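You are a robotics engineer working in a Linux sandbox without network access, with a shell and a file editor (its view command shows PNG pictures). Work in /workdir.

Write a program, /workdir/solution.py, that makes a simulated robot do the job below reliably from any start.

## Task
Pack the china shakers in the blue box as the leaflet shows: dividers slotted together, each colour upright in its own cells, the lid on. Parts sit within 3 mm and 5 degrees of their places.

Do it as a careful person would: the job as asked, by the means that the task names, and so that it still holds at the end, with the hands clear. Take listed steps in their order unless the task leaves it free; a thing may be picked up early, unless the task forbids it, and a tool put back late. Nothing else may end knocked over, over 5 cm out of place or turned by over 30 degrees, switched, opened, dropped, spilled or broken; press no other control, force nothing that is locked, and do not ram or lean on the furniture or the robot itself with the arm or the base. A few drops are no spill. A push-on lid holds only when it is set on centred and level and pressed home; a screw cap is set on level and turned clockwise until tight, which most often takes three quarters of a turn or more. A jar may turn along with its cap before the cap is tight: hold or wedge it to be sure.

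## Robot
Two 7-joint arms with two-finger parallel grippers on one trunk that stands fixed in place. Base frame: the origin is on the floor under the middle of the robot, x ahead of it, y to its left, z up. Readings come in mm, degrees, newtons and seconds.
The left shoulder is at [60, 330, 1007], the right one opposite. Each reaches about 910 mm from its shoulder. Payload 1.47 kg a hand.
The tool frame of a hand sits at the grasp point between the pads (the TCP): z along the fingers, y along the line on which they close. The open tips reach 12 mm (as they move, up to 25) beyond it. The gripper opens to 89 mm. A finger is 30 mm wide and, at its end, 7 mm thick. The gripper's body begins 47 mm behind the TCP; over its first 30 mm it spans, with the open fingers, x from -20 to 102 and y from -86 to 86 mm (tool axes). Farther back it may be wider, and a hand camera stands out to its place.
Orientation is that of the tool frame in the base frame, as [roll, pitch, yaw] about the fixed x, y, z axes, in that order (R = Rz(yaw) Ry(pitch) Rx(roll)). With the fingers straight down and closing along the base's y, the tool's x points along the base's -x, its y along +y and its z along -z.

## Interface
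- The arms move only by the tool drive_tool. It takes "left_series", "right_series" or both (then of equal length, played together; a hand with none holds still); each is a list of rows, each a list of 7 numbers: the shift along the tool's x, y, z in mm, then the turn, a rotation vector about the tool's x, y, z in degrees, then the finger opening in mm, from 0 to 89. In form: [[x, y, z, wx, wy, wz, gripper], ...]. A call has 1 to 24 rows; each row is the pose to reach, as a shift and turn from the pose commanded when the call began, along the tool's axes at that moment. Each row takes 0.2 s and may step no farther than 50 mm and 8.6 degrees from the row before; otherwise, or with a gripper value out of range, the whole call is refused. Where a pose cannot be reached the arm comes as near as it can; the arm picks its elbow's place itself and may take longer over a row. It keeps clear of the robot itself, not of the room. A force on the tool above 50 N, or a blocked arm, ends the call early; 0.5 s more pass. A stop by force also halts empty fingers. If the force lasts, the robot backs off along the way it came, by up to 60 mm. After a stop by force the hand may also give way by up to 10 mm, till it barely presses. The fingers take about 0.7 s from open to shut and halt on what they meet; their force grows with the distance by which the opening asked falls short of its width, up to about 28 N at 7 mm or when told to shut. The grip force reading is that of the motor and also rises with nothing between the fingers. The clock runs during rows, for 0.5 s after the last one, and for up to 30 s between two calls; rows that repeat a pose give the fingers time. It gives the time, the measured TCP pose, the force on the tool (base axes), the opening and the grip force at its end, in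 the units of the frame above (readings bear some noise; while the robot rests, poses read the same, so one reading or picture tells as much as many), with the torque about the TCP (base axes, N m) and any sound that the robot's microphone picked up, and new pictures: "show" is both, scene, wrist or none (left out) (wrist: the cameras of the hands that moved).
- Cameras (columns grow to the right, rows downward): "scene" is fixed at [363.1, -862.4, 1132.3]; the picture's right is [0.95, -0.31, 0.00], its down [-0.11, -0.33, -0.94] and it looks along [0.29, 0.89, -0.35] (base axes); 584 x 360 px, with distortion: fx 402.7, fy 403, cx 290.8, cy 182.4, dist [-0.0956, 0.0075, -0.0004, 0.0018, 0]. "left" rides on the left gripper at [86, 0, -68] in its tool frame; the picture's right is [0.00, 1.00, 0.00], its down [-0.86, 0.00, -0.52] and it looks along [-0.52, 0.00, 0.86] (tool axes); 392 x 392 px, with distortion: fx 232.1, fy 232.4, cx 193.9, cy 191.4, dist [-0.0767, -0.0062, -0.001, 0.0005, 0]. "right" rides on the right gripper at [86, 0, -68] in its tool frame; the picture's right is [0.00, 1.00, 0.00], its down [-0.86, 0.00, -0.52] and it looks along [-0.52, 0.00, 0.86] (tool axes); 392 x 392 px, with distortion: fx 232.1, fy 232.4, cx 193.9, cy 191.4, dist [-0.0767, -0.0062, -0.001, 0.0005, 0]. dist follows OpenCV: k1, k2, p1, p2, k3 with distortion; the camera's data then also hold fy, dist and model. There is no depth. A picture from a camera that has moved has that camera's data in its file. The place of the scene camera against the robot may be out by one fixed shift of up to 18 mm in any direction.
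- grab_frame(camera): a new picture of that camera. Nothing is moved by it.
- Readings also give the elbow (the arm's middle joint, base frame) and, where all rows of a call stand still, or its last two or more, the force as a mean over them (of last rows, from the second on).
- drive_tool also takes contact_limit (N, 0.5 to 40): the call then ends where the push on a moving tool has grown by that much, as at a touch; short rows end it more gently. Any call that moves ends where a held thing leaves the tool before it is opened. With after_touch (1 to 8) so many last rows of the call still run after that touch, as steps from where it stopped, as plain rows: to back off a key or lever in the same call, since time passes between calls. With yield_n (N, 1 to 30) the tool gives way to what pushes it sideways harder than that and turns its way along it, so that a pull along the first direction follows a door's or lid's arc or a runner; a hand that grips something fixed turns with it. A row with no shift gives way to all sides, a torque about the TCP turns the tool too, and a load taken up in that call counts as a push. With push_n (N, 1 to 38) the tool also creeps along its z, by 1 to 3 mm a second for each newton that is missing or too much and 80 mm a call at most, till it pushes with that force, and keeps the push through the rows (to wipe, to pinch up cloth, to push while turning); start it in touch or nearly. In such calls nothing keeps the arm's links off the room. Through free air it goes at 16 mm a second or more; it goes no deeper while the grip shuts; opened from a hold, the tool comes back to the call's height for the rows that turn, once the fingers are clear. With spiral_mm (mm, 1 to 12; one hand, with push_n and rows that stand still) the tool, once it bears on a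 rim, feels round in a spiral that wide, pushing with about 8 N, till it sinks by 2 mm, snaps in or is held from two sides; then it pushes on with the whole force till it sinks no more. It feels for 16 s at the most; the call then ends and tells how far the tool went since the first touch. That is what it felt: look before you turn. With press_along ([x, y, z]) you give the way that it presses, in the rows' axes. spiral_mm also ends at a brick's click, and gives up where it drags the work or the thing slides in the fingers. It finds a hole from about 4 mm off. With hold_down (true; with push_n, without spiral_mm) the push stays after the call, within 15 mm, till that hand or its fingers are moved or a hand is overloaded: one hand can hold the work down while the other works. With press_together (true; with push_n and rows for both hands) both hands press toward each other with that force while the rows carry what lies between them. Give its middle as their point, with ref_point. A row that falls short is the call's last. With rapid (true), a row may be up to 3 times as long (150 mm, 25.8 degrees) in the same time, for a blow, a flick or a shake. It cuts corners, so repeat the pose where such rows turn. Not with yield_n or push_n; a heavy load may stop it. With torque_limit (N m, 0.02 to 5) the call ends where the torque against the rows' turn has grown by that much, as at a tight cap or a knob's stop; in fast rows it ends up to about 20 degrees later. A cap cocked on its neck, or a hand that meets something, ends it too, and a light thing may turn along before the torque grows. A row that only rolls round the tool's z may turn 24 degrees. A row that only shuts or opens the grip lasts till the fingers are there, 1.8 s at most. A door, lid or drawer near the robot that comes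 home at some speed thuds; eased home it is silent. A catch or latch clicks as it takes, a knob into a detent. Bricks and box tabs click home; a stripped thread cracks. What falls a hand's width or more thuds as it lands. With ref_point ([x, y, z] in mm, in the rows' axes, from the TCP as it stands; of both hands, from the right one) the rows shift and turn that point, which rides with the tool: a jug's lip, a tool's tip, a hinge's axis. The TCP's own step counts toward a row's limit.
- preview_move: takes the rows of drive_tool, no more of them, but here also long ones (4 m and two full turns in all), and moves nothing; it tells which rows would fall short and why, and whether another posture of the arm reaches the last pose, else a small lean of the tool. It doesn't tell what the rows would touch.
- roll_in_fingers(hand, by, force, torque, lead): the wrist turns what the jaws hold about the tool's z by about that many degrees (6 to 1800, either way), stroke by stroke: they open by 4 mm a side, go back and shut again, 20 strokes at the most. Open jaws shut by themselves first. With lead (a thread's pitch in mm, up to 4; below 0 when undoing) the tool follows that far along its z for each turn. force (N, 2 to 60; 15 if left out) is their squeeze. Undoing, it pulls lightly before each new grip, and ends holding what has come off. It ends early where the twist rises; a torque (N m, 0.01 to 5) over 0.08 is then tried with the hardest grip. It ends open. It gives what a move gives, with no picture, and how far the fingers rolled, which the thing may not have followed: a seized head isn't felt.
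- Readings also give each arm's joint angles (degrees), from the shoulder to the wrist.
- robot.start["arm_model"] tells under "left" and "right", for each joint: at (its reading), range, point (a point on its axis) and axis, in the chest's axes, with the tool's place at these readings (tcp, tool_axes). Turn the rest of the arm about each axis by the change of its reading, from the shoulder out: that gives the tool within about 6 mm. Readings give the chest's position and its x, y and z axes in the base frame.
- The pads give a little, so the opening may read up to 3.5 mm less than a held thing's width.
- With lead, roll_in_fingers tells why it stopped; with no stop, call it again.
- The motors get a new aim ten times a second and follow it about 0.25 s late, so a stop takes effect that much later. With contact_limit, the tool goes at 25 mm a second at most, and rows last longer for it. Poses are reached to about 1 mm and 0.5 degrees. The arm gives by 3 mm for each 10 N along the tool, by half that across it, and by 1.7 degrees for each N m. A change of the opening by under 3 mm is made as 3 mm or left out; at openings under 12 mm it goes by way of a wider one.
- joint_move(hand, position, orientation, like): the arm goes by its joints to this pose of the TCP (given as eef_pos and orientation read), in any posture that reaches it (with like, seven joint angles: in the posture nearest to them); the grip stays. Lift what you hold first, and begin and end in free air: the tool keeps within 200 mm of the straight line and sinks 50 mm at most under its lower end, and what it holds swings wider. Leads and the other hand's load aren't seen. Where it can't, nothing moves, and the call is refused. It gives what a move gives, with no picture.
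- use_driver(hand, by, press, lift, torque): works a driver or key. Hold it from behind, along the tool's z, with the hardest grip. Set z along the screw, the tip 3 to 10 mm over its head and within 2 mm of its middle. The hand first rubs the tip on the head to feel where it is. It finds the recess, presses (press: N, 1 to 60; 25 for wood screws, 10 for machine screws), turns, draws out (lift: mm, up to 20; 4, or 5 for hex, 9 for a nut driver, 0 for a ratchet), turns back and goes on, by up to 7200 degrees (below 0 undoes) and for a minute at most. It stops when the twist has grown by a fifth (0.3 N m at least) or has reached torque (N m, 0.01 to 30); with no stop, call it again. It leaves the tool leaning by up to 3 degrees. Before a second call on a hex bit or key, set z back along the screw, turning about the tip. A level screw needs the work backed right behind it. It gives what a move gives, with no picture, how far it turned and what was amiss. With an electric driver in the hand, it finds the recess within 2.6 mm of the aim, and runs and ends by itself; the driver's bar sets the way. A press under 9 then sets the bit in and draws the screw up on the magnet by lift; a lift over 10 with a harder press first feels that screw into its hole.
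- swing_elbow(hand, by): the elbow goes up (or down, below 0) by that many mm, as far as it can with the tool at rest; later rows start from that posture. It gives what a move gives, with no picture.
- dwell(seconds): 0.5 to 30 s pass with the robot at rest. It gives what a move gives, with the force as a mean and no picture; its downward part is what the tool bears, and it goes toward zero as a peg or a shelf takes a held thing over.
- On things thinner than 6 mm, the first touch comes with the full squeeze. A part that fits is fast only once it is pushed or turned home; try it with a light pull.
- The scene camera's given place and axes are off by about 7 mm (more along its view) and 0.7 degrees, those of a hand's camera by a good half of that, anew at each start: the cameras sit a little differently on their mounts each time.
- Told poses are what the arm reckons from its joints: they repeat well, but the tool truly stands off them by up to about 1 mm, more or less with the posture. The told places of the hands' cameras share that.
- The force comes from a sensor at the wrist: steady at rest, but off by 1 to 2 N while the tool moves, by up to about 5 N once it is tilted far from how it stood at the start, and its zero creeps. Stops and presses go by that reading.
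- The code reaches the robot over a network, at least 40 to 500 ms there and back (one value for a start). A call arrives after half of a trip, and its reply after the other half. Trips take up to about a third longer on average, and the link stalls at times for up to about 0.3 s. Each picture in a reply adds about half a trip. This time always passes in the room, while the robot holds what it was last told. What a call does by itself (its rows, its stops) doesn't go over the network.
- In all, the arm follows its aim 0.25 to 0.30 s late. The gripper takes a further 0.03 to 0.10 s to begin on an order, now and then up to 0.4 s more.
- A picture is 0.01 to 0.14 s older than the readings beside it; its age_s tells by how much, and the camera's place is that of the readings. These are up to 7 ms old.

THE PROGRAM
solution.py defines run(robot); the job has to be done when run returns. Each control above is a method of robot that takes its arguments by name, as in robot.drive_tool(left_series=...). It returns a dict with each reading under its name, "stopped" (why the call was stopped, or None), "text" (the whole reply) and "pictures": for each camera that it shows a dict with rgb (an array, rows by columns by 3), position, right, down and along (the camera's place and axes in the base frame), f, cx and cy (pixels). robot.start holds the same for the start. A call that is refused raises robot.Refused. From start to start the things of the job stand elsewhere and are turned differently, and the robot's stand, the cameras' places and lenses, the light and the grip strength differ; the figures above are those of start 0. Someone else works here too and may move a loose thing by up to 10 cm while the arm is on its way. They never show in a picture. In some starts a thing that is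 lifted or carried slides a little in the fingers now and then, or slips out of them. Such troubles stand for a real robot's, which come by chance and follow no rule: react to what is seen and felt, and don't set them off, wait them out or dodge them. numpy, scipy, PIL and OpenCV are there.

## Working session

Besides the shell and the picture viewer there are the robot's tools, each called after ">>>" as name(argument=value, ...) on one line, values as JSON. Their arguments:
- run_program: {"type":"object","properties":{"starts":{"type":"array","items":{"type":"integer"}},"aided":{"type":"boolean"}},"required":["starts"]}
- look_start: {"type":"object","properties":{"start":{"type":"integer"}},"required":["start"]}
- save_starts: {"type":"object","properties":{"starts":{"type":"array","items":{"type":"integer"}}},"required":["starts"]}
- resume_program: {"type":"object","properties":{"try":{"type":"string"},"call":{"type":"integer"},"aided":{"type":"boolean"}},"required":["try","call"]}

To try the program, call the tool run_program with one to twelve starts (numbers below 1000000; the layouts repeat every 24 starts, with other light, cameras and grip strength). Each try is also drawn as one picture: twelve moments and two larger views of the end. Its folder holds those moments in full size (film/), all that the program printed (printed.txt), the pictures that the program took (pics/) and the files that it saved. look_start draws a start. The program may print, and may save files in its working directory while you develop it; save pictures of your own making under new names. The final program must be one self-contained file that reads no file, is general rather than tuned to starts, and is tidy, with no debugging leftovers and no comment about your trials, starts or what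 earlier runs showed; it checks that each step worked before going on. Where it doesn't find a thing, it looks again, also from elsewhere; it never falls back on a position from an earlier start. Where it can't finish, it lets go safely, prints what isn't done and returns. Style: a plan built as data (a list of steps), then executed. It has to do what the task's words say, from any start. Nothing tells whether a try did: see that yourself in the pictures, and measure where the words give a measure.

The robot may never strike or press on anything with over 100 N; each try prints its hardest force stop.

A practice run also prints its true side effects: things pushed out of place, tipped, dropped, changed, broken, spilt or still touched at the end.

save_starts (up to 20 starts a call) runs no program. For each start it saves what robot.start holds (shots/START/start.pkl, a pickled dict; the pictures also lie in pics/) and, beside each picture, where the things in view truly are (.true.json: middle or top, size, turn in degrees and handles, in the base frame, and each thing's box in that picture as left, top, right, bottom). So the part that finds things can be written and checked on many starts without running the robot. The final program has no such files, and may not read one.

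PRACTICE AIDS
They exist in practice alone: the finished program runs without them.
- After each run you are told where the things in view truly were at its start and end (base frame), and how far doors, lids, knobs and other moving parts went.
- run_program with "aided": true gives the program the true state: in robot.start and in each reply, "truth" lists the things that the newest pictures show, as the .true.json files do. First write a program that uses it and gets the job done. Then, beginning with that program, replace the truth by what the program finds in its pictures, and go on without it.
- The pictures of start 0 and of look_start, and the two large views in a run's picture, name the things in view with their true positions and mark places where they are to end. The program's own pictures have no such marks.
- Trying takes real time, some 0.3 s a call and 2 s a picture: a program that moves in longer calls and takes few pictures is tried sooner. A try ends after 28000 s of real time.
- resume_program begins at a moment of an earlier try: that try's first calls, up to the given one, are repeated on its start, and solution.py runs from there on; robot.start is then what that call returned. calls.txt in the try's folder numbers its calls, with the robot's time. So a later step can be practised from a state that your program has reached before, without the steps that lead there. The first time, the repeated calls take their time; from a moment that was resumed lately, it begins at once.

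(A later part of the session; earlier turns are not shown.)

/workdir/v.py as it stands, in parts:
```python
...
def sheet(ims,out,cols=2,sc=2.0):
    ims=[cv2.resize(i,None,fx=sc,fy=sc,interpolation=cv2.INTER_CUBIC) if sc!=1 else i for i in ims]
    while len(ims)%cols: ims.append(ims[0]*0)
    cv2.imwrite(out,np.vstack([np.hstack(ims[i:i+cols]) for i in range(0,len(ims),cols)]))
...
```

```bash
cd /workdir && cat dev/p2_view.py dev/p3_hand.py dev/x1.py && cat runs/009_start2/dbg.txt runs/009_start12/dbg.txt && cat meas.py v.py
```

```text
def camera_pose(picture):
    axes = np.array([picture['right'], picture['down'], picture['along']], float).T
    return frame(Rotation.from_matrix(axes).as_matrix(), picture['position'])


class View:
    def __init__(self, hand, picture):
        self.picture = picture


# --------------------------------------------------------------------------
# The hands
# --------------------------------------------------------------------------

FINGERS_DOWN = turn(x=180)
WRIST_BEHIND, WRIST_OFFSET, ARM_SPAN = 247.0, 76.0, 641.0
MAX_SPIN = 160.0


def tool_pose(position, yaw, lean=(0, 0)):
    """Fingers down, camera towards `yaw`, then tipped so that they point towards `lean` (x, y degrees)."""
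    return shift(*position) @ turn(lean[1], -lean[0]) @ turn(z=yaw) @ FINGERS_DOWN


def lean_and_yaw(pose):
    tipped = tipping(-pose[:3, 2])
    x, y, _ = turn_of(tipped)
    return np.array([-y, x]), bearing(tipped[:3, :3].T @ pose[:3, 0])


def tip_depth(gap):
    """How far the finger tips reach beyond the TCP."""
    return np.sqrt(55.0 ** 2 - (gap / 2 - 9) ** 2) - 30


def gripper_parts(gap):
    """The gripper as six-sided bodies in the tool frame: fingers and housing first, then the rest."""
    def body(low, high):
        return np.array([(level[0][i], level[1][j], level[2]) for i in (0, 1) for j in (0, 1) for level in (low, high)], float)
    g, tip = gap / 2, tip_depth(gap)
    finger = [corners((-15, g, tip - 10), (15, g + 7, tip)),
              corners((-15, g, tip - 46), (15, g + 14, tip - 10)),
              body(((-14, 14), (g + 1, g + 17), tip - 42), ((-14, 14), (min(g + 1, 30), g + 53 - g / 6), tip - 72)),
              corners((-10, 45, tip - 90), (10, g + 53 - g / 6, tip - 72))]
    housing = body(((-21, 31), (-54, 54), -47), ((-38, 38), (-52, 52), -155))
    return finger + [part * (1, -1, 1) for part in finger] + [housing], [
        corners((72, -16, -103), (112, 16, -66)), corners((-57, -20, -123), (-30, 20, -83)),
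        body(((70, 90), (-6, 6), -90), ((30, 50), (-6, 6), -130)), corners((-40, -50, -290), (40, 50, -155))]


@functools.lru_cache(None)
def gripper_skin(gap):
    near, rest = gripper_parts(gap)
    return np.vstack([hull_points(part, 6 if part[:, 2].max() > -30 else 16) for part in near + rest])


class Hand:
    """One arm with its gripper and camera."""

    def __init__(self, robot, side):
        self.robot, self.side = robot, side
        start = robot.start
        chest = frame(np.array(start['chest axes']).T, start['chest position'])
        self.shoulder = apply(chest, start['arm_model'][side]['point'][0])
        self.sense = np.sign(start['arm_model'][side]['axis'][0][2])
        self.read(start)
        self.order = min(self.gap, 89.0)
        self.mount = inv(self.pose) @ camera_pose(start['pictures'][side])
        self.fix = np.eye(4)
        self.fix_weight = np.diag([1 / 4.0] * 3 + [1 / 0.45] * 3) ** 2
        self.calibrated = False
        self.balance = None
        self.load, self.grip = None, None

    def read(self, reply):
        side = self.side
        axes = Rotation.from_euler('xyz', reply[side + '_orientation'], degrees=True).as_matrix()
        self.pose = frame(axes, reply[side + '_eef_pos'])
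        self.gap = reply[side + '_finger_gap']
        self.force = np.array(reply[side + '_ft_force'])
        self.joints = reply[side + '_joint angles']
        self.reply = reply

    def look(self):
        return View(self, self.robot.grab_frame(camera=self.side)['pictures'][self.side])

    def wrist(self, pose):
        """Where the wrist's centre is with the arm as little stretched as it can be."""
        back = apply(pose, (0, 0, -WRIST_BEHIND))
        home = self.shoulder - back
        return back + WRIST_OFFSET * unit(home - pose[:3, 2] * (home @ pose[:3, 2]))

    def slack(self, pose):
        """Millimetres of reach to spare."""
        return ARM_SPAN - norm(self.wrist(pose) - self.shoulder)

    def spin(self, pose):
        """The tool's yaw against the arm's own direction: about what the last joint has to turn."""
        return wrap(lean_and_yaw(pose)[1] - bearing(pose[:3, 3] - self.shoulder))

    def reaches(self, pose, spare=0.0):
        return (self.slack(pose) >= spare and abs(self.spin(pose)) <= MAX_SPIN
                and norm(self.wrist(pose) - self.shoulder) > 230)

    def way(self, start, goal, step=48.0, twist=8.0):
        """Poses along a straight line, turning the way that the last joint allows."""
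        ends = []
        for pose in (start, goal):
            ends.append(np.r_[pose[:3, 3], lean_and_yaw(pose)[0], self.spin(pose) + bearing(pose[:3, 3] - self.shoulder)])
        change = ends[1] - ends[0]
        if abs(wrap(change[5])) < 20:
            change[5] = wrap(change[5])
        count = int(np.ceil(max(norm(change[:3]) / step, norm(change[3:]) / twist, 1)))
        states = ends[0] + np.outer(np.arange(1, count + 1) / count, change)
        return [tool_pose(state[:3], state[5], state[3:5]) for state in states]

    def route(self, goals, step=48.0, twist=8.0):
        return [pose for a, b in zip([self.pose] + goals, goals) for pose in self.way(a, b, step, twist)]

    def rows(self, start, poses):
        steps = [inv(start) @ pose for pose in poses]
        return [[float(value) for value in (*step[:3, 3], *turn_of(step), self.order)] for step in steps]

    def drive(self, poses, **options):
        """Play the poses; tells why the arm was stopped, if it was."""
        start = self.pose
        while poses:
            count = min(len(poses), 24)
            while count > 1 and max(apart(start, pose)[1] for pose in poses[:count]) > 165:
                count -= 1
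            self.read(self.robot.drive_tool(**{self.side + '_series': self.rows(start, poses[:count])}, **options))
            if self.reply['stopped']:
                return self.reply['stopped']
            start, poses = poses[count - 1], poses[count:]
            if poses and (apart(start, self.pose)[0] > 10 or apart(start, self.pose)[1] > 5):
                return 'fell short'
        return None

    def move(self, *goals, step=48.0, gap=None):
        """Go through free air, and check the arrival."""
        if gap is not None:
            self.order = float(gap)
        stopped = self.drive(self.route(list(goals), step) + [goals[-1]])
        distance, angle = apart(self.pose, goals[-1])
        if stopped or distance > 6 or angle > 3:
            raise Trouble(f'the {self.side} hand did not arrive ({stopped or f"{distance:.0f} mm, {angle:.0f} degrees off"})')

    def settle(self, goal, within=0.3, angle=0.15):
        """Take out what is left of the error of a move."""
        for _ in range(3):
            off = apart(self.pose, goal)
            if off[0] <= within and off[1] <= angle:
                break
            self.move(goal)

    def open_to(self, gap):
        self.order = float(gap)
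        self.drive([self.pose])

    def repose(self, goal):
        """Go to a pose by the joints, into the plain elbow-up posture."""
        heading = bearing(goal[:3, 3] - self.shoulder)
        like = [self.sense * heading, 10, 0, 95, 0, 75, -self.sense * self.spin(goal)]
        angles = Rotation.from_matrix(goal[:3, :3]).as_euler('xyz', degrees=True)
        self.read(self.robot.joint_move(hand=self.side, position=goal[:3, 3].tolist(), orientation=angles.tolist(),
                                        like=[float(angle) for angle in like]))
import pickle,time
def polar(a,r): return r*np.array([np.cos(np.radians(a)),np.sin(np.radians(a))])
def run(robot):
    LOG=[('start',None,robot.start,robot.start)]
    H={s:Hand(robot,s) for s in ('left','right')}
    T={}
    for t in robot.start['truth']: T.setdefault(t['name'],[]).append(t)
    a=46 if T['long divider'][0]['yaw']>-60 else 0
    B=turn(z=a)[:3,:3]
    box=np.array(T['blue shaker box'][0]['centre'])
    lo=np.mean([t['centre'] for t in T['long divider']],0)
    sh=np.mean([t['centre'] for t in T['short divider']],0)
    out=open('dbg.txt','w')
    def snap(h,name):
        r=robot.grab_frame(camera=h.side); LOG.append((name,h.side,r,h.reply)); print(name,h.joints,file=out)
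    def park(h): return tool_pose((430,h.shoulder[1]*1.3,1060),0)
    for h in H.values():
        h.order=0.; h.repose(tool_pose((470,h.shoulder[1]*0.9,1050),0))
        h.move(tool_pose((600,h.shoulder[1]*.8,1040),0,(25,0))); snap(h,'first'); h.move(park(h))
    def view(h,pt,spin,ln,d,name):
        A=bearing(pt-h.shoulder); R=tool_pose((0,0,0),A+spin,polar(A,ln))
        ray=h.mount[:3,:3]@unit(np.array([0,-.2,1]))
        P=shift(*(pt-R[:3,:3]@(h.mount[:3,3]+d*ray)))@R
        while h.slack(P)<10: P=shift(*unit(h.shoulder-P[:3,3])*[5,5,0])@P
        try: h.move(P)
        except Trouble as e: print(e)
        snap(h,name)
    c=lo+B@[-100,0,0]
    h=H['right'] if a==0 else H['left']
    for pt,sp,ln in ((c+B@[0,-80,0],-100,20),(c+B@[0,-60,0],0,20),(c+B@[120,0,0],0,35),(c+B@[-40,110,0],0,20),(c+B@[40,40,0],100,20)):
        view(h,pt,sp,ln,310,'shak')
    if a==0:
        for sp in (100,0,-100): view(h,box,sp,25,270,'box')
        h.move(park(h))
    h=H['left']
    for sp in (100,0,-100): view(h,box,sp,12,260,'box')
    for pt,sp,ln in ((sh+B@[60,0,0],-120,5),(sh+B@[60,0,0],0,20),(sh+B@[160,30,0],0,30),(sh+B@[150,30,0],120,15)):
        view(h,pt,sp,ln,300,'lid')
    h.move(tool_pose((600,300,1000),0))
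    g=h.pose
    for d in ((0.3,0,0,0),(0,0.3,0,0),(0,0,0,0.2),(1,1,1,0),(30,30,30,10)):
        g=shift(*d[:3])@g@turn(z=d[3])
        for k in range(3):
            h.move(g); e=inv(g)@h.pose; print(d,np.round(e[:3,3],2),np.round(turn_of(e),2),file=out)
    for p in ([100,0,0,0,0,0,20],[500,0,0,0,0,0,20]):
        r=robot.preview_move(left_series=[p,[0,0,0,0,0,170,20],[0,0,0,0,0,250,20]]); print(r,file=out)
    pickle.dump(LOG,open('log.pkl','wb'))
first [5.0, -4.7, 2.9, 118.9, -4.6, 41.1, 10.8]
first [6.8, -4.9, 1.2, 119.4, -5.0, 40.7, 11.2]
shak [13.1, 16.2, 0.2, 101.5, -1.0, 42.5, -97.6]
shak [21.4, 16.5, -12.3, 100.1, 5.6, 43.6, -3.8]
shak [16.3, 8.2, -16.4, 123.4, 6.1, 13.8, -4.7]
shak [22.1, -14.6, -17.6, 135.4, -7.1, 38.4, 5.6]
shak [14.1, 3.0, -14.0, 118.7, 2.6, 38.7, 95.9]
box [2.3, -23.2, -20.7, 147.3, -12.5, 42.9, 109.3]
box [20.6, -26.5, -38.0, 145.9, -23.2, 45.4, 17.3]
box [40.1, -37.0, -54.1, 144.7, -40.0, 52.8, -68.8]
lid [12.7, -52.8, -54.7, 136.9, -44.2, 79.0, -79.7]
lid [-25.3, -53.6, -31.8, 157.6, -36.2, 55.2, 28.4]
lid [-25.2, -39.3, -38.6, 156.3, -45.3, 32.3, 32.3]
lid [-41.0, -22.5, -21.6, 141.3, -11.5, 44.9, 126.9]
(0.3, 0, 0, 0) [-0.6 -0.3 -0.1] [ 0.   0.  -0.1]
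(0.3, 0, 0, 0) [ 0.7 -0.3 -0.1] [ 0.   0.  -0.1]
(0.3, 0, 0, 0) [-0.7  0.8 -0.2] [ 0.   0.  -0.1]
(0, 0.3, 0, 0) [ 0.8 -0.1  0.3] [ 0.   0.  -0.1]
(0, 0.3, 0, 0) [-0.5 -0.2 -0. ] [ 0.   0.  -0.1]
(0, 0.3, 0, 0) [0.5 0.2 0.3] [-0.  -0.   0.4]
(0, 0, 0, 0.2) [0.5 0.2 0.2] [-0.  -0.   0.2]
(0, 0, 0, 0.2) [-0.5 -0.2  0.1] [ 0.   0.  -0.3]
(0, 0, 0, 0.2) [-0.5  -0.09 -1.  ] [ 0.   0.  -0.3]
(1, 1, 1, 0) [ 0.5  -0.01  0.6 ] [-0.  -0.   0.2]
(1, 1, 1, 0) [-0.5   0.01 -0.8 ] [-0.  -0.   0.2]
(1, 1, 1, 0) [ 0.4 -0.1  0.4] [-0.  -0.   0.2]
(30, 30, 30, 10) [-0.22 -0.06  0.5 ] [-0.04  0.07 -0.2 ]
(30, 30, 30, 10) [-0.1   0.02 -0.5 ] [-0.04  0.07 -0.2 ]
(30, 30, 30, 10) [-0.1   0.02 -0.4 ] [-0.04  0.07 -0.2 ]
{'stopped': None, 'text': 'left hand would fall short: row 1, 3 (row 1: the arm is stretched; short by 5.0 mm and 0.0 degrees; another posture of the arm reaches the last pose)', 'left hand would fall short': 'row 1, 3 (row 1: the arm is stretched; short by 5.0 mm and 0.0 degrees; another posture of the arm reaches the last pose)', 'truth': [{'name': 'blue shaker box', 'centre': [465.0, 467.0, 763.0], 'size': [210.0, 162.0, 46.0], 'yaw': 159.0, 'tilt': 0, 'foot_top_z': [740.0, 786.0]}, {'name': 'long divider', 'centre': [752.0, 307.0, 768.0], 'size': [194.0, 3.0, 40.0], 'yaw': -44.0, 'tilt': 0, 'foot_top_z': [748.0, 788.0]}, {'name': 'long divider', 'centre': [775.0, 330.0, 768.0], 'size': [194.0, 3.0, 40.0], 'yaw': -44.0, 'tilt': 0, 'foot_top_z': [748.0, 788.0]}, {'name': 'short divider', 'centre': [181.0, 605.0, 768.0], 'size': [146.0, 3.0, 40.0], 'yaw': -48.0, 'tilt': 0, 'foot_top_z': [748.0, 788.0]}, {'name': 'short divider', 'centre': [204.0, 625.0, 768.0], 'size': [146.0, 3.0, 40.0], 'yaw': -48.0, 'tilt': 0, 'foot_top_z': [748.0, 788.0]}, {'name': 'short divider', 'centre':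 [226.0, 645.0, 768.0], 'size': [146.0, 3.0, 40.0], 'yaw': -48.0, 'tilt': 0, 'foot_top_z': [748.0, 788.0]}, {'name': 'red china shaker', 'centre': [739.0, 151.0, 779.0], 'size': [38.0, 38.0, 62.0], 'yaw': -44.0, 'tilt': 0, 'foot_top_z': [748.0, 810.0]}, {'name': 'red china shaker', 'centre': [512.0, 251.0, 779.0], 'size': [38.0, 38.0, 62.0], 'yaw': -51.0, 'tilt': 0, 'foot_top_z': [748.0, 810.0]}, {'name': 'yellow china shaker', 'centre': [748.0, 261.0, 779.0], 'size': [38.0, 38.0, 62.0], 'yaw': -131.0, 'tilt': 0, 'foot_top_z': [748.0, 810.0]}, {'name': 'yellow china shaker', 'centre': [825.0, 399.0, 771.0], 'size': [38.0, 38.0, 62.0], 'yaw': -33.0, 'tilt': 0, 'foot_top_z': [740.0, 802.0]}, {'name': 'blue china shaker', 'centre': [647.0, 151.0, 779.0], 'size': [38.0, 38.0, 62.0], 'yaw': -44.0, 'tilt': 0, 'foot_top_z': [748.0, 810.0]}, {'name': 'blue china shaker', 'centre': [596.0, 365.0, 775.0], 'size': [38.0, 38.0, 62.0], 'yaw': 51.0, 'tilt': 17, 'foot_top_z': [740.0, 811.0]}, {'name': 'green china shaker', 'centre': [597.0, 289.0, 779.0], 'size': [39.0, 39.0, 62.0], 'yaw': -44.0, 'tilt': 0, 'foot_top_z': [748.0, 810.0]}, {'name': 'green china shaker', 'centre': [801.0, 181.0, 779.0], 'size': [39.0, 39.0, 62.0], 'yaw': 48.0, 'tilt': 0, 'foot_top_z': [748.0, 810.0]}, {'name': 'white china shaker', 'centre': [599.0, 197.0, 779.0], 'size': [38.0, 38.0, 62.0], 'yaw': -44.0, 'tilt': 0, 'foot_top_z': [748.0, 810.0]}, {'name': 'white china shaker', 'centre': [691.0, 197.0, 779.0], 'size': [38.0, 38.0, 62.0], 'yaw': -44.0, 'tilt': 0, 'foot_top_z': [748.0, 810.0]}], 'pictures': {}}
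{'stopped': None, 'text': 'left hand would fall short: row 1, 2, 3 (row 1: the arm is stretched; short by 405.0 mm and 0.0 degrees; another posture of the arm reaches the last pose)', 'left hand would fall short': 'row 1, 2, 3 (row 1: the arm is stretched; short by 405.0 mm and 0.0 degrees; another posture of the arm reaches the last pose)', 'truth': [{'name': 'blue shaker box', 'centre': [465.0, 467.0, 763.0], 'size': [210.0, 162.0, 46.0], 'yaw': 159.0, 'tilt': 0, 'foot_top_z': [740.0, 786.0]}, {'name': 'long divider', 'centre': [752.0, 307.0, 768.0], 'size': [194.0, 3.0, 40.0], 'yaw': -44.0, 'tilt': 0, 'foot_top_z': [748.0, 788.0]}, {'name': 'long divider', 'centre': [775.0, 330.0, 768.0], 'size': [194.0, 3.0, 40.0], 'yaw': -44.0, 'tilt': 0, 'foot_top_z': [748.0, 788.0]}, {'name': 'short divider', 'centre': [181.0, 605.0, 768.0], 'size': [146.0, 3.0, 40.0], 'yaw': -48.0, 'tilt': 0, 'foot_top_z': [748.0, 788.0]}, {'name': 'short divider', 'centre': [204.0, 625.0, 768.0], 'size': [146.0, 3.0, 40.0], 'yaw': -48.0, 'tilt': 0, 'foot_top_z': [748.0, 788.0]}, {'name': 'short divider', 'centre': [226.0, 645.0, 768.0], 'size': [146.0, 3.0, 40.0], 'yaw': -48.0, 'tilt': 0, 'foot_top_z': [748.0, 788.0]}, {'name': 'red china shaker', 'centre': [739.0, 151.0, 779.0], 'size': [38.0, 38.0, 62.0], 'yaw': -44.0, 'tilt': 0, 'foot_top_z': [748.0, 810.0]}, {'name': 'red china shaker', 'centre': [512.0, 251.0, 779.0], 'size': [38.0, 38.0, 62.0], 'yaw': -51.0, 'tilt': 0, 'foot_top_z': [748.0, 810.0]}, {'name': 'yellow china shaker', 'centre': [748.0, 261.0, 779.0], 'size': [38.0, 38.0, 62.0], 'yaw': -131.0, 'tilt': 0, 'foot_top_z': [748.0, 810.0]}, {'name': 'yellow china shaker', 'centre': [825.0, 399.0, 771.0], 'size': [38.0, 38.0, 62.0], 'yaw': -33.0, 'tilt': 0, 'foot_top_z': [740.0, 802.0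]}, {'name': 'blue china shaker', 'centre': [647.0, 151.0, 779.0], 'size': [38.0, 38.0, 62.0], 'yaw': -44.0, 'tilt': 0, 'foot_top_z': [748.0, 810.0]}, {'name': 'blue china shaker', 'centre': [596.0, 365.0, 775.0], 'size': [38.0, 38.0, 62.0], 'yaw': 51.0, 'tilt': 17, 'foot_top_z': [740.0, 811.0]}, {'name': 'green china shaker', 'centre': [597.0, 289.0, 779.0], 'size': [39.0, 39.0, 62.0], 'yaw': -44.0, 'tilt': 0, 'foot_top_z': [748.0, 810.0]}, {'name': 'green china shaker', 'centre': [801.0, 181.0, 779.0], 'size': [39.0, 39.0, 62.0], 'yaw': 48.0, 'tilt': 0, 'foot_top_z': [748.0, 810.0]}, {'name': 'white china shaker', 'centre': [599.0, 197.0, 779.0], 'size': [38.0, 38.0, 62.0], 'yaw': -44.0, 'tilt': 0, 'foot_top_z': [748.0, 810.0]}, {'name': 'white china shaker', 'centre': [691.0, 197.0, 779.0], 'size': [38.0, 38.0, 62.0], 'yaw': -44.0, 'tilt': 0, 'foot_top_z': [748.0, 810.0]}], 'pictures': {}}
first [5.5, -4.9, 2.3, 119.2, -4.5, 41.1, 10.8]
first [3.9, -4.7, 3.7, 118.9, -4.3, 41.3, 10.6]
shak [-3.4, 1.7, 8.8, 120.3, 0.8, 37.9, 97.3]
shak [-3.8, 5.3, 13.3, 114.9, -1.9, 40.3, 1.4]
shak [-0.2, 15.3, 12.6, 114.2, -9.3, 15.9, 6.8]
shak [5.7, 7.5, 20.2, 112.5, -4.5, 40.3, 3.4]
shak [-5.3, 14.9, 26.1, 105.1, -10.9, 42.1, -90.9]
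box [14.1, 27.8, 30.3, 99.0, -24.0, 33.0, -84.3]
box [30.4, 25.7, 11.3, 98.3, -8.9, 31.7, 5.9]
box [46.2, 25.0, -7.2, 99.2, 6.0, 31.2, 95.6]
box [7.2, 11.2, 10.4, 112.2, -2.6, 44.7, 101.7]
box [-1.2, 11.6, 19.4, 112.2, -5.7, 44.9, 4.0]
box [-10.5, 12.4, 29.4, 112.2, -9.1, 45.3, -93.7]
lid [-25.9, 15.4, 18.3, 97.5, -5.2, 62.9, -115.3]
lid [-20.7, -0.7, 9.9, 123.3, -0.3, 37.5, 0.1]
lid [-20.5, 9.2, 9.0, 119.3, -2.7, 21.8, 2.0]
lid [-10.3, 19.2, -3.1, 95.9, 1.5, 49.8, 117.9]
(0.3, 0, 0, 0) [-0.3 -0.3  0.1] [-0.   0.  -0.1]
(0.3, 0, 0, 0) [-0.3 -0.3  0.1] [ 0.  -0.   0.4]
(0.3, 0, 0, 0) [0.6 0.1 0. ] [-0.   0.  -0.1]
(0, 0.3, 0, 0) [-0.4 -0.2  0.1] [-0.   0.  -0.1]
(0, 0.3, 0, 0) [-0.4 -0.1  0.1] [-0.   0.  -0.1]
(0, 0.3, 0, 0) [0.7 0.7 0. ] [-0.   0.  -0.1]
(0, 0, 0, 0.2) [-0.2 -0.1 -0. ] [-0.  -0.   0.2]
(0, 0, 0, 0.2) [-0.1 -0.1 -0. ] [-0.  -0.   0.2]
(0, 0, 0, 0.2) [-0.2 -0.1 -0. ] [-0.  -0.   0.2]
(1, 1, 1, 0) [1.  0.2 0.1] [ 0.   0.  -0.3]
(1, 1, 1, 0) [-0.3  0.1  0.1] [ 0.   0.  -0.3]
(1, 1, 1, 0) [-0.3  0.1  0.2] [-0.  -0.   0.2]
(30, 30, 30, 10) [ 0.62 -0.51 -0.5 ] [-0.   -0.02 -0.1 ]
(30, 30, 30, 10) [-0.16  0.23 -0.2 ] [-0.   -0.02 -0.1 ]
(30, 30, 30, 10) [-0.26  0.25 -0.2 ] [-0.   -0.02  0.4 ]
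{'stopped': None, 'text': 'left hand would fall short: row 3 (row 3: joint 7 at its end (1 is at the shoulder); short by 0.0 mm and 48.0 degrees; another posture of the arm reaches the last pose)', 'left hand would fall short': 'row 3 (row 3: joint 7 at its end (1 is at the shoulder); short by 0.0 mm and 48.0 degrees; another posture of the arm reaches the last pose)', 'truth': [{'name': 'blue shaker box', 'centre': [632.0, 154.0, 763.0], 'size': [210.0, 162.0, 46.0], 'yaw': -77.0, 'tilt': 0, 'foot_top_z': [740.0, 786.0]}, {'name': 'long divider', 'centre': [765.0, -170.0, 768.0], 'size': [194.0, 3.0, 40.0], 'yaw': -90.0, 'tilt': 0, 'foot_top_z': [748.0, 788.0]}, {'name': 'long divider', 'centre': [798.0, -170.0, 768.0], 'size': [194.0, 3.0, 40.0], 'yaw': -90.0, 'tilt': 0, 'foot_top_z': [748.0, 788.0]}, {'name': 'short divider', 'centre': [554.0, 439.0, 768.0], 'size': [146.0, 3.0, 40.0], 'yaw': -85.0, 'tilt': 0, 'foot_top_z': [748.0, 788.0]}, {'name': 'short divider', 'centre': [584.0, 442.0, 768.0], 'size': [146.0, 3.0, 40.0], 'yaw': -85.0, 'tilt': 0, 'foot_top_z': [748.0, 788.0]}, {'name': 'short divider', 'centre': [614.0, 444.0, 768.0], 'size': [146.0, 3.0, 40.0], 'yaw': -85.0, 'tilt': 0, 'foot_top_z': [748.0, 788.0]}, {'name': 'red china shaker', 'centre': [862.0, -148.0, 771.0], 'size': [38.0, 38.0, 62.0], 'yaw': 94.0, 'tilt': 0, 'foot_top_z': [740.0, 802.0]}, {'name': 'red china shaker', 'centre': [569.0, -98.0, 779.0], 'size': [38.0, 38.0, 62.0], 'yaw': -15.0, 'tilt': 0, 'foot_top_z': [748.0, 810.0]}, {'name': 'yellow china shaker', 'centre': [707.0, -227.0, 779.0], 'size': [38.0, 38.0, 62.0], 'yaw': 4.0, 'tilt': 0, 'foot_top_z': [748.0, 810.0]}, {'name': 'yellow china shaker', 'centre': [644.0, -137.0, 779.0], 'size': [38.0, 38.0, 62.0], 'yaw': -90.0, 'tilt': 0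, 'foot_top_z': [748.0, 810.0]}, {'name': 'blue china shaker', 'centre': [530.0, -209.0, 775.0], 'size': [38.0, 38.0, 62.0], 'yaw': -28.0, 'tilt': 15, 'foot_top_z': [738.0, 811.0]}, {'name': 'blue china shaker', 'centre': [642.0, 8.0, 755.0], 'size': [38.0, 38.0, 62.0], 'yaw': -167.0, 'tilt': 97, 'foot_top_z': [725.0, 785.0]}, {'name': 'green china shaker', 'centre': [557.0, 38.0, 756.0], 'size': [39.0, 39.0, 62.0], 'yaw': -169.0, 'tilt': 102, 'foot_top_z': [724.0, 788.0]}, {'name': 'green china shaker', 'centre': [869.0, -243.0, 771.0], 'size': [39.0, 39.0, 62.0], 'yaw': 14.0, 'tilt': 0, 'foot_top_z': [740.0, 802.0]}, {'name': 'white china shaker', 'centre': [769.0, 21.0, 757.0], 'size': [38.0, 38.0, 62.0], 'yaw': -158.0, 'tilt': 94, 'foot_top_z': [733.0, 781.0]}, {'name': 'white china shaker', 'centre': [644.0, -203.0, 779.0], 'size': [38.0, 38.0, 62.0], 'yaw': -90.0, 'tilt': 0, 'foot_top_z': [748.0, 810.0]}], 'pictures': {}}
{'stopped': None, 'text': 'left hand would fall short: row 1, 2, 3 (row 1: the arm is stretched; short by 402.0 mm and 0.0 degrees; another posture of the arm reaches the last pose)', 'left hand would fall short': 'row 1, 2, 3 (row 1: the arm is stretched; short by 402.0 mm and 0.0 degrees; another posture of the arm reaches the last pose)', 'truth': [{'name': 'blue shaker box', 'centre': [632.0, 154.0, 763.0], 'size': [210.0, 162.0, 46.0], 'yaw': -77.0, 'tilt': 0, 'foot_top_z': [740.0, 786.0]}, {'name': 'long divider', 'centre': [765.0, -170.0, 768.0], 'size': [194.0, 3.0, 40.0], 'yaw': -90.0, 'tilt': 0, 'foot_top_z': [748.0, 788.0]}, {'name': 'long divider', 'centre': [798.0, -170.0, 768.0], 'size': [194.0, 3.0, 40.0], 'yaw': -90.0, 'tilt': 0, 'foot_top_z': [748.0, 788.0]}, {'name': 'short divider', 'centre': [554.0, 439.0, 768.0], 'size': [146.0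, 3.0, 40.0], 'yaw': -85.0, 'tilt': 0, 'foot_top_z': [748.0, 788.0]}, {'name': 'short divider', 'centre': [584.0, 442.0, 768.0], 'size': [146.0, 3.0, 40.0], 'yaw': -85.0, 'tilt': 0, 'foot_top_z': [748.0, 788.0]}, {'name': 'short divider', 'centre': [614.0, 444.0, 768.0], 'size': [146.0, 3.0, 40.0], 'yaw': -85.0, 'tilt': 0, 'foot_top_z': [748.0, 788.0]}, {'name': 'red china shaker', 'centre': [862.0, -148.0, 771.0], 'size': [38.0, 38.0, 62.0], 'yaw': 94.0, 'tilt': 0, 'foot_top_z': [740.0, 802.0]}, {'name': 'red china shaker', 'centre': [569.0, -98.0, 779.0], 'size': [38.0, 38.0, 62.0], 'yaw': -15.0, 'tilt': 0, 'foot_top_z': [748.0, 810.0]}, {'name': 'yellow china shaker', 'centre': [707.0, -227.0, 779.0], 'size': [38.0, 38.0, 62.0], 'yaw': 4.0, 'tilt': 0, 'foot_top_z': [748.0, 810.0]}, {'name': 'yellow china shaker', 'centre': [644.0, -137.0, 779.0], 'size': [38.0, 38.0, 62.0], 'yaw': -90.0, 'tilt': 0, 'foot_top_z': [748.0, 810.0]}, {'name': 'blue china shaker', 'centre': [530.0, -209.0, 775.0], 'size': [38.0, 38.0, 62.0], 'yaw': -28.0, 'tilt': 15, 'foot_top_z': [738.0, 811.0]}, {'name': 'blue china shaker', 'centre': [642.0, 8.0, 755.0], 'size': [38.0, 38.0, 62.0], 'yaw': -167.0, 'tilt': 97, 'foot_top_z': [725.0, 785.0]}, {'name': 'green china shaker', 'centre': [557.0, 38.0, 756.0], 'size': [39.0, 39.0, 62.0], 'yaw': -169.0, 'tilt': 102, 'foot_top_z': [724.0, 788.0]}, {'name': 'green china shaker', 'centre': [869.0, -243.0, 771.0], 'size': [39.0, 39.0, 62.0], 'yaw': 14.0, 'tilt': 0, 'foot_top_z': [740.0, 802.0]}, {'name': 'white china shaker', 'centre': [769.0, 21.0, 757.0], 'size': [38.0, 38.0, 62.0], 'yaw': -158.0, 'tilt': 94, 'foot_top_z': [733.0, 781.0]}, {'name': 'white china shaker', 'centre': [644.0, -203.0, 779.0], 'size': [38.0, 38.0, 62.0], 'yaw': -90.0, 'tilt':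 0, 'foot_top_z': [748.0, 810.0]}], 'pictures': {}}
import pickle,cv2,numpy as np
from scipy.spatial.transform import Rotation as Rot
np.set_printoptions(precision=2,suppress=True,linewidth=200)
def rpy(v): return Rot.from_euler('xyz', v, degrees=True).as_matrix()
def Rz(a): return Rot.from_euler('z', a, degrees=True).as_matrix()
def proj(p,P,cal=np.zeros(6)):
    R=np.array([p['right'],p['down'],p['along']]).T
    u,_,vt=np.linalg.svd(R);R=u@vt
    c=p['position']+R@cal[:3];R=R@Rot.from_rotvec(cal[3:],degrees=True).as_matrix()
    Q=(P-c)@R;x=Q[...,0]/Q[...,2];y=Q[...,1]/Q[...,2];r=x*x+y*y;k1,k2,p1,p2,k3=p['dist']
    return np.stack([p['f']*(x*k+2*p1*x*y+p2*(r+2*x*x))+p['cx'],p['fy']*(y*k+p1*(r+2*y*y)+2*p2*x*y)+p['cy']],-1)
def rect(p,o,ex,ey,xr,yr,sc,grid=10,cal=np.zeros(6),gain=1,gam=1):
    xs=np.arange(xr[0],xr[1],1/sc);ys=np.arange(yr[1],yr[0],-1/sc)
    X,Y=np.meshgrid(xs,ys);P=np.array(o)+X[...,None]*np.array(ex)+Y[...,None]*np.array(ey)
    uv=proj(p,P,cal).astype(np.float32)
    im=cv2.remap(np.ascontiguousarray(p['rgb'][...,::-1]),uv[...,0],uv[...,1],cv2.INTER_CUBIC)
    im=np.clip(255*(im/255*gain)**gam,0,255).astype(np.uint8)
    o=im.copy()
    for x in range(int(np.ceil(xr[0]/grid))*grid,int(xr[1]),grid):
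        u=int(round((x-xr[0])*sc));cv2.line(o,(u,0),(u,2000),(0,255,255),1)
    for y in range(int(np.ceil(yr[0]/grid))*grid,int(yr[1]),grid):
        v=int(round((yr[1]-y)*sc));cv2.line(o,(0,v),(3000,v),(0,255,255),1)
    im=cv2.addWeighted(im,.75,o,.25,0)
    st=grid*int(np.ceil(30/(grid*sc)))
    for x in range(int(np.ceil(xr[0]/st))*st,int(xr[1]),st): cv2.putText(im,str(x),(int((x-xr[0])*sc)-8,10),0,.33,(0,255,255),1)
    for y in range(int(np.ceil(yr[0]/st))*st,int(yr[1]),st): cv2.putText(im,str(y),(0,int((yr[1]-y)*sc)+4),0,.33,(0,255,255),1)
    return im
import sys,pickle,cv2,numpy as np
def sheet(ims,out,cols=2,sc=2.0):
    ims=[cv2.resize(i,None,fx=sc,fy=sc,interpolation=cv2.INTER_CUBIC) if sc!=1 else i for i in ims]
    while len(ims)%cols: ims.append(ims[0]*0)
    cv2.imwrite(out,np.vstack([np.hstack(ims[i:i+cols]) for i in range(0,len(ims),cols)]))
if __name__=='__main__':
    L=pickle.load(open(sys.argv[1]+'/log.pkl','rb'))
    ims=[]
    for i in map(int,sys.argv[4:]):
        n,h,r,l=L[i]; ims.append(np.ascontiguousarray(r['pictures'][h]['rgb'][::-1,::-1,::-1]))
    sheet(ims,'v/a.png',int(sys.argv[2]),float(sys.argv[3]))
```

```bash
cd /workdir && python3 v.py runs/009_start12 4 1.2 1 2 3 4 5 6 7 8 9 10 11 12 14 15 16 17 && python3 - <<'E'
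import pickle
L=pickle.load(open('runs/009_start12/log.pkl','rb'))
print([(i,n,h) for i,(n,h,_,_) in enumerate(L)])
r=L[3][2]; print(r.keys()); p=r['pictures']['right']; print({k:v for k,v in p.items() if k!='rgb'})
print(L[3][3]['text'][:1500])
E
```

```text
[(0, 'start', None), (1, 'first', 'left'), (2, 'first', 'right'), (3, 'shak', 'right'), (4, 'shak', 'right'), (5, 'shak', 'right'), (6, 'shak', 'right'), (7, 'shak', 'right'), (8, 'box', 'right'), (9, 'box', 'right'), (10, 'box', 'right'), (11, 'box', 'left'), (12, 'box', 'left'), (13, 'box', 'left'), (14, 'lid', 'left'), (15, 'lid', 'left'), (16, 'lid', 'left'), (17, 'lid', 'left')]
dict_keys(['stopped', 'text', 'taken', 'truth', 'pictures'])
{'position': array([ 579.3, -365.7, 1035.7]), 'right': array([-0.9402,  0.0501, -0.337 ]), 'down': array([-0.1487,  0.8296,  0.5382]), 'along': array([ 0.3066,  0.5561, -0.7725]), 'f': 232.1, 'cx': 193.9, 'cy': 191.4, 'fy': 232.4, 'dist': array([-0.0767, -0.0062, -0.001 ,  0.0005,  0.    ]), 'model': 'radial', 'age_s': 0.044}
t: 19.0
left_eef_pos: [430.2, 429.3, 1059.9]
left_orientation: [-179.9, 0.0, -0.2]
left_ft_force: [0.0, 0.0, -0.1]
left_wrist_torque: [0.0, 0.0, 0.0]
left_finger_gap: 0.0
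left_grasp_force: 22.8
left_joint angles: [-2.5, -19.0, -10.5, 120.5, -3.6, 78.2, -11.9]
left_elbow: [12.9, 338.0, 1301.0]
right_eef_pos: [606.6, -276.2, 977.6]
right_orientation: [-160.1, 3.5, -91.8]
right_ft_force: [-0.6, 0.4, 0.3]
right_wrist_torque: [-0.04, -0.06, -0.02]
right_finger_gap: 0.0
right_grasp_force: 22.7
right_joint angles: [-3.4, 1.7, 8.8, 120.3, 0.8, 37.9, 97.3]
right_elbow: [120.9, -326.0, 1298.0]
right joints allow a turn about the tool's z of: [70.0, -270.0]
chest position: [-0.1, 0.0, 1006.9]
chest axes: [[1.0, 0.0, 0.0], [0.0, 1.0, 0.0], [0.0, 0.0, 1.0]]
```

View /workdir/v/a.png

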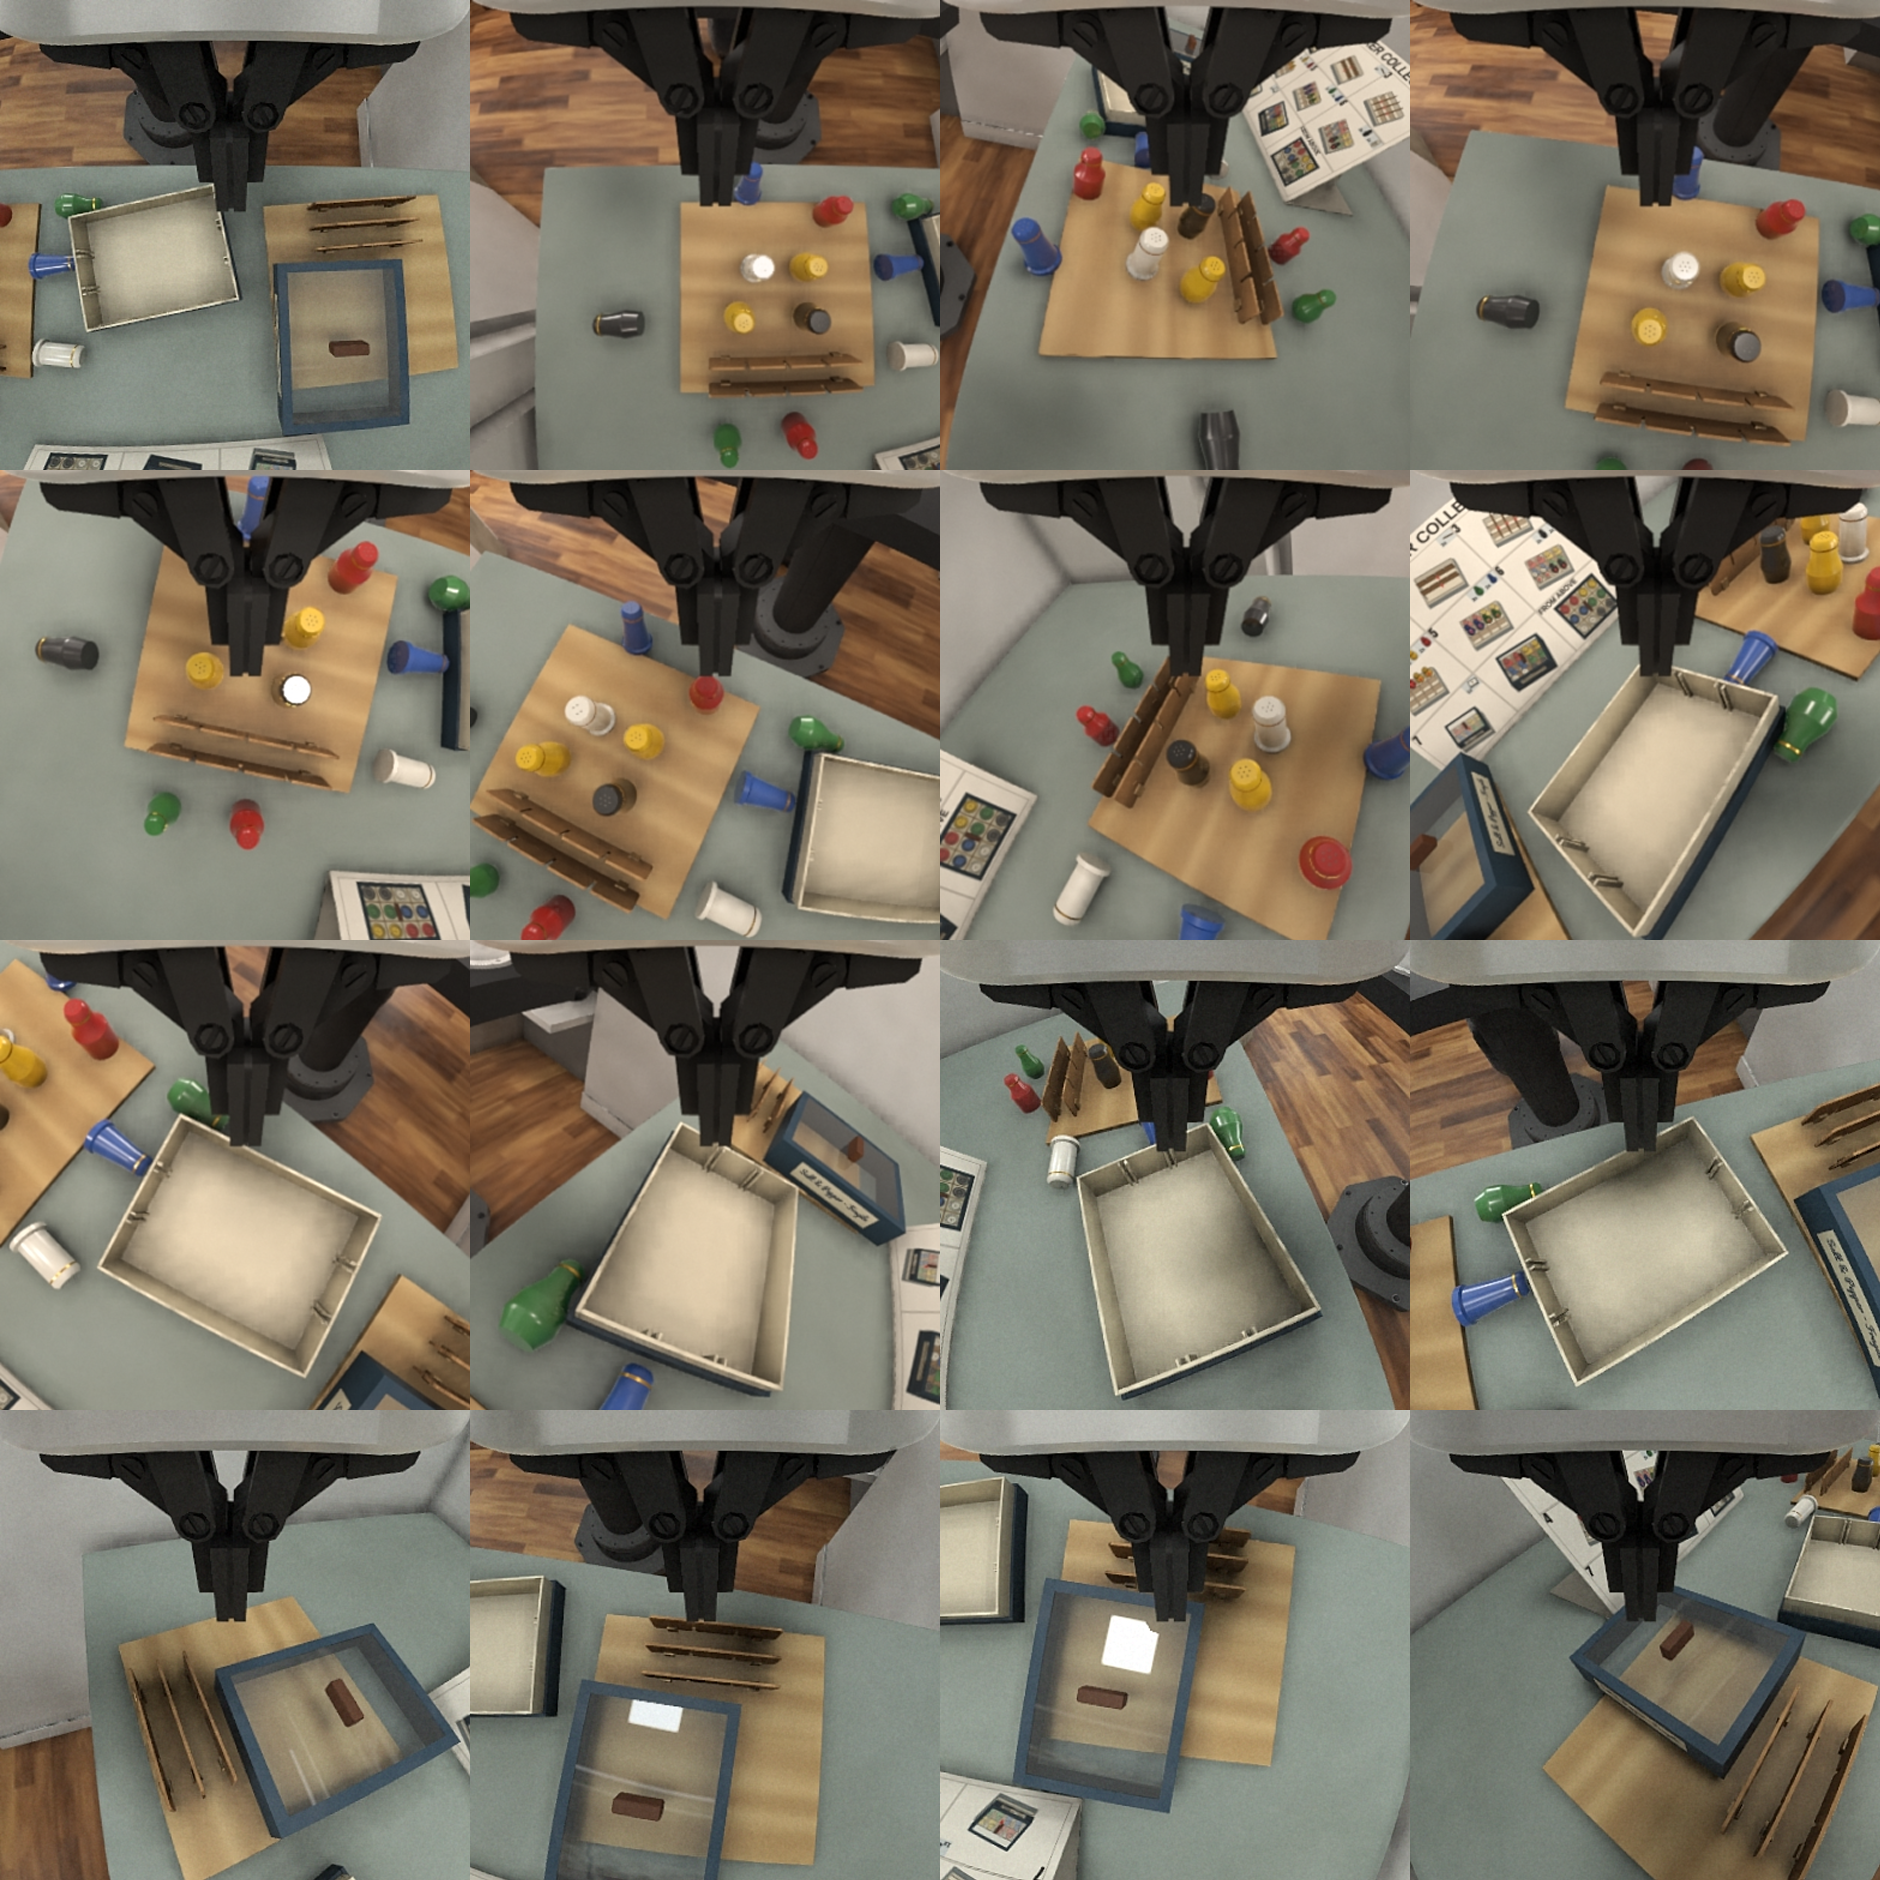

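```bash
cd /workdir && cat > t.py <<'E'
import pickle,json,cv2,numpy as np,glob
from v import sheet
ims=[]
for n in range(24):
    if n==16: continue
    s=pickle.load(open(f'shots/{n}/start.pkl','rb'))
    a=np.hstack([s['pictures'][h]['rgb'][...,::-1] for h in ('left','right')]).copy()
    cv2.putText(a,str(n),(5,380),0,1,(0,255,255),2)
    ims.append(a)
sheet(ims,'v/a.png',4,0.6)
print(s.keys())
E
python3 t.py
```

```text
dict_keys(['stopped', 'text', 't', 'left_eef_pos', 'left_orientation', 'left_ft_force', 'left_wrist_torque', 'left_finger_gap', 'left_grasp_force', 'left_joint angles', 'left_elbow', 'right_eef_pos', 'right_orientation', 'right_ft_force', 'right_wrist_torque', 'right_finger_gap', 'right_grasp_force', 'right_joint angles', 'right_elbow', 'chest position', 'chest axes', 'pictures', 'arm_model'])
```

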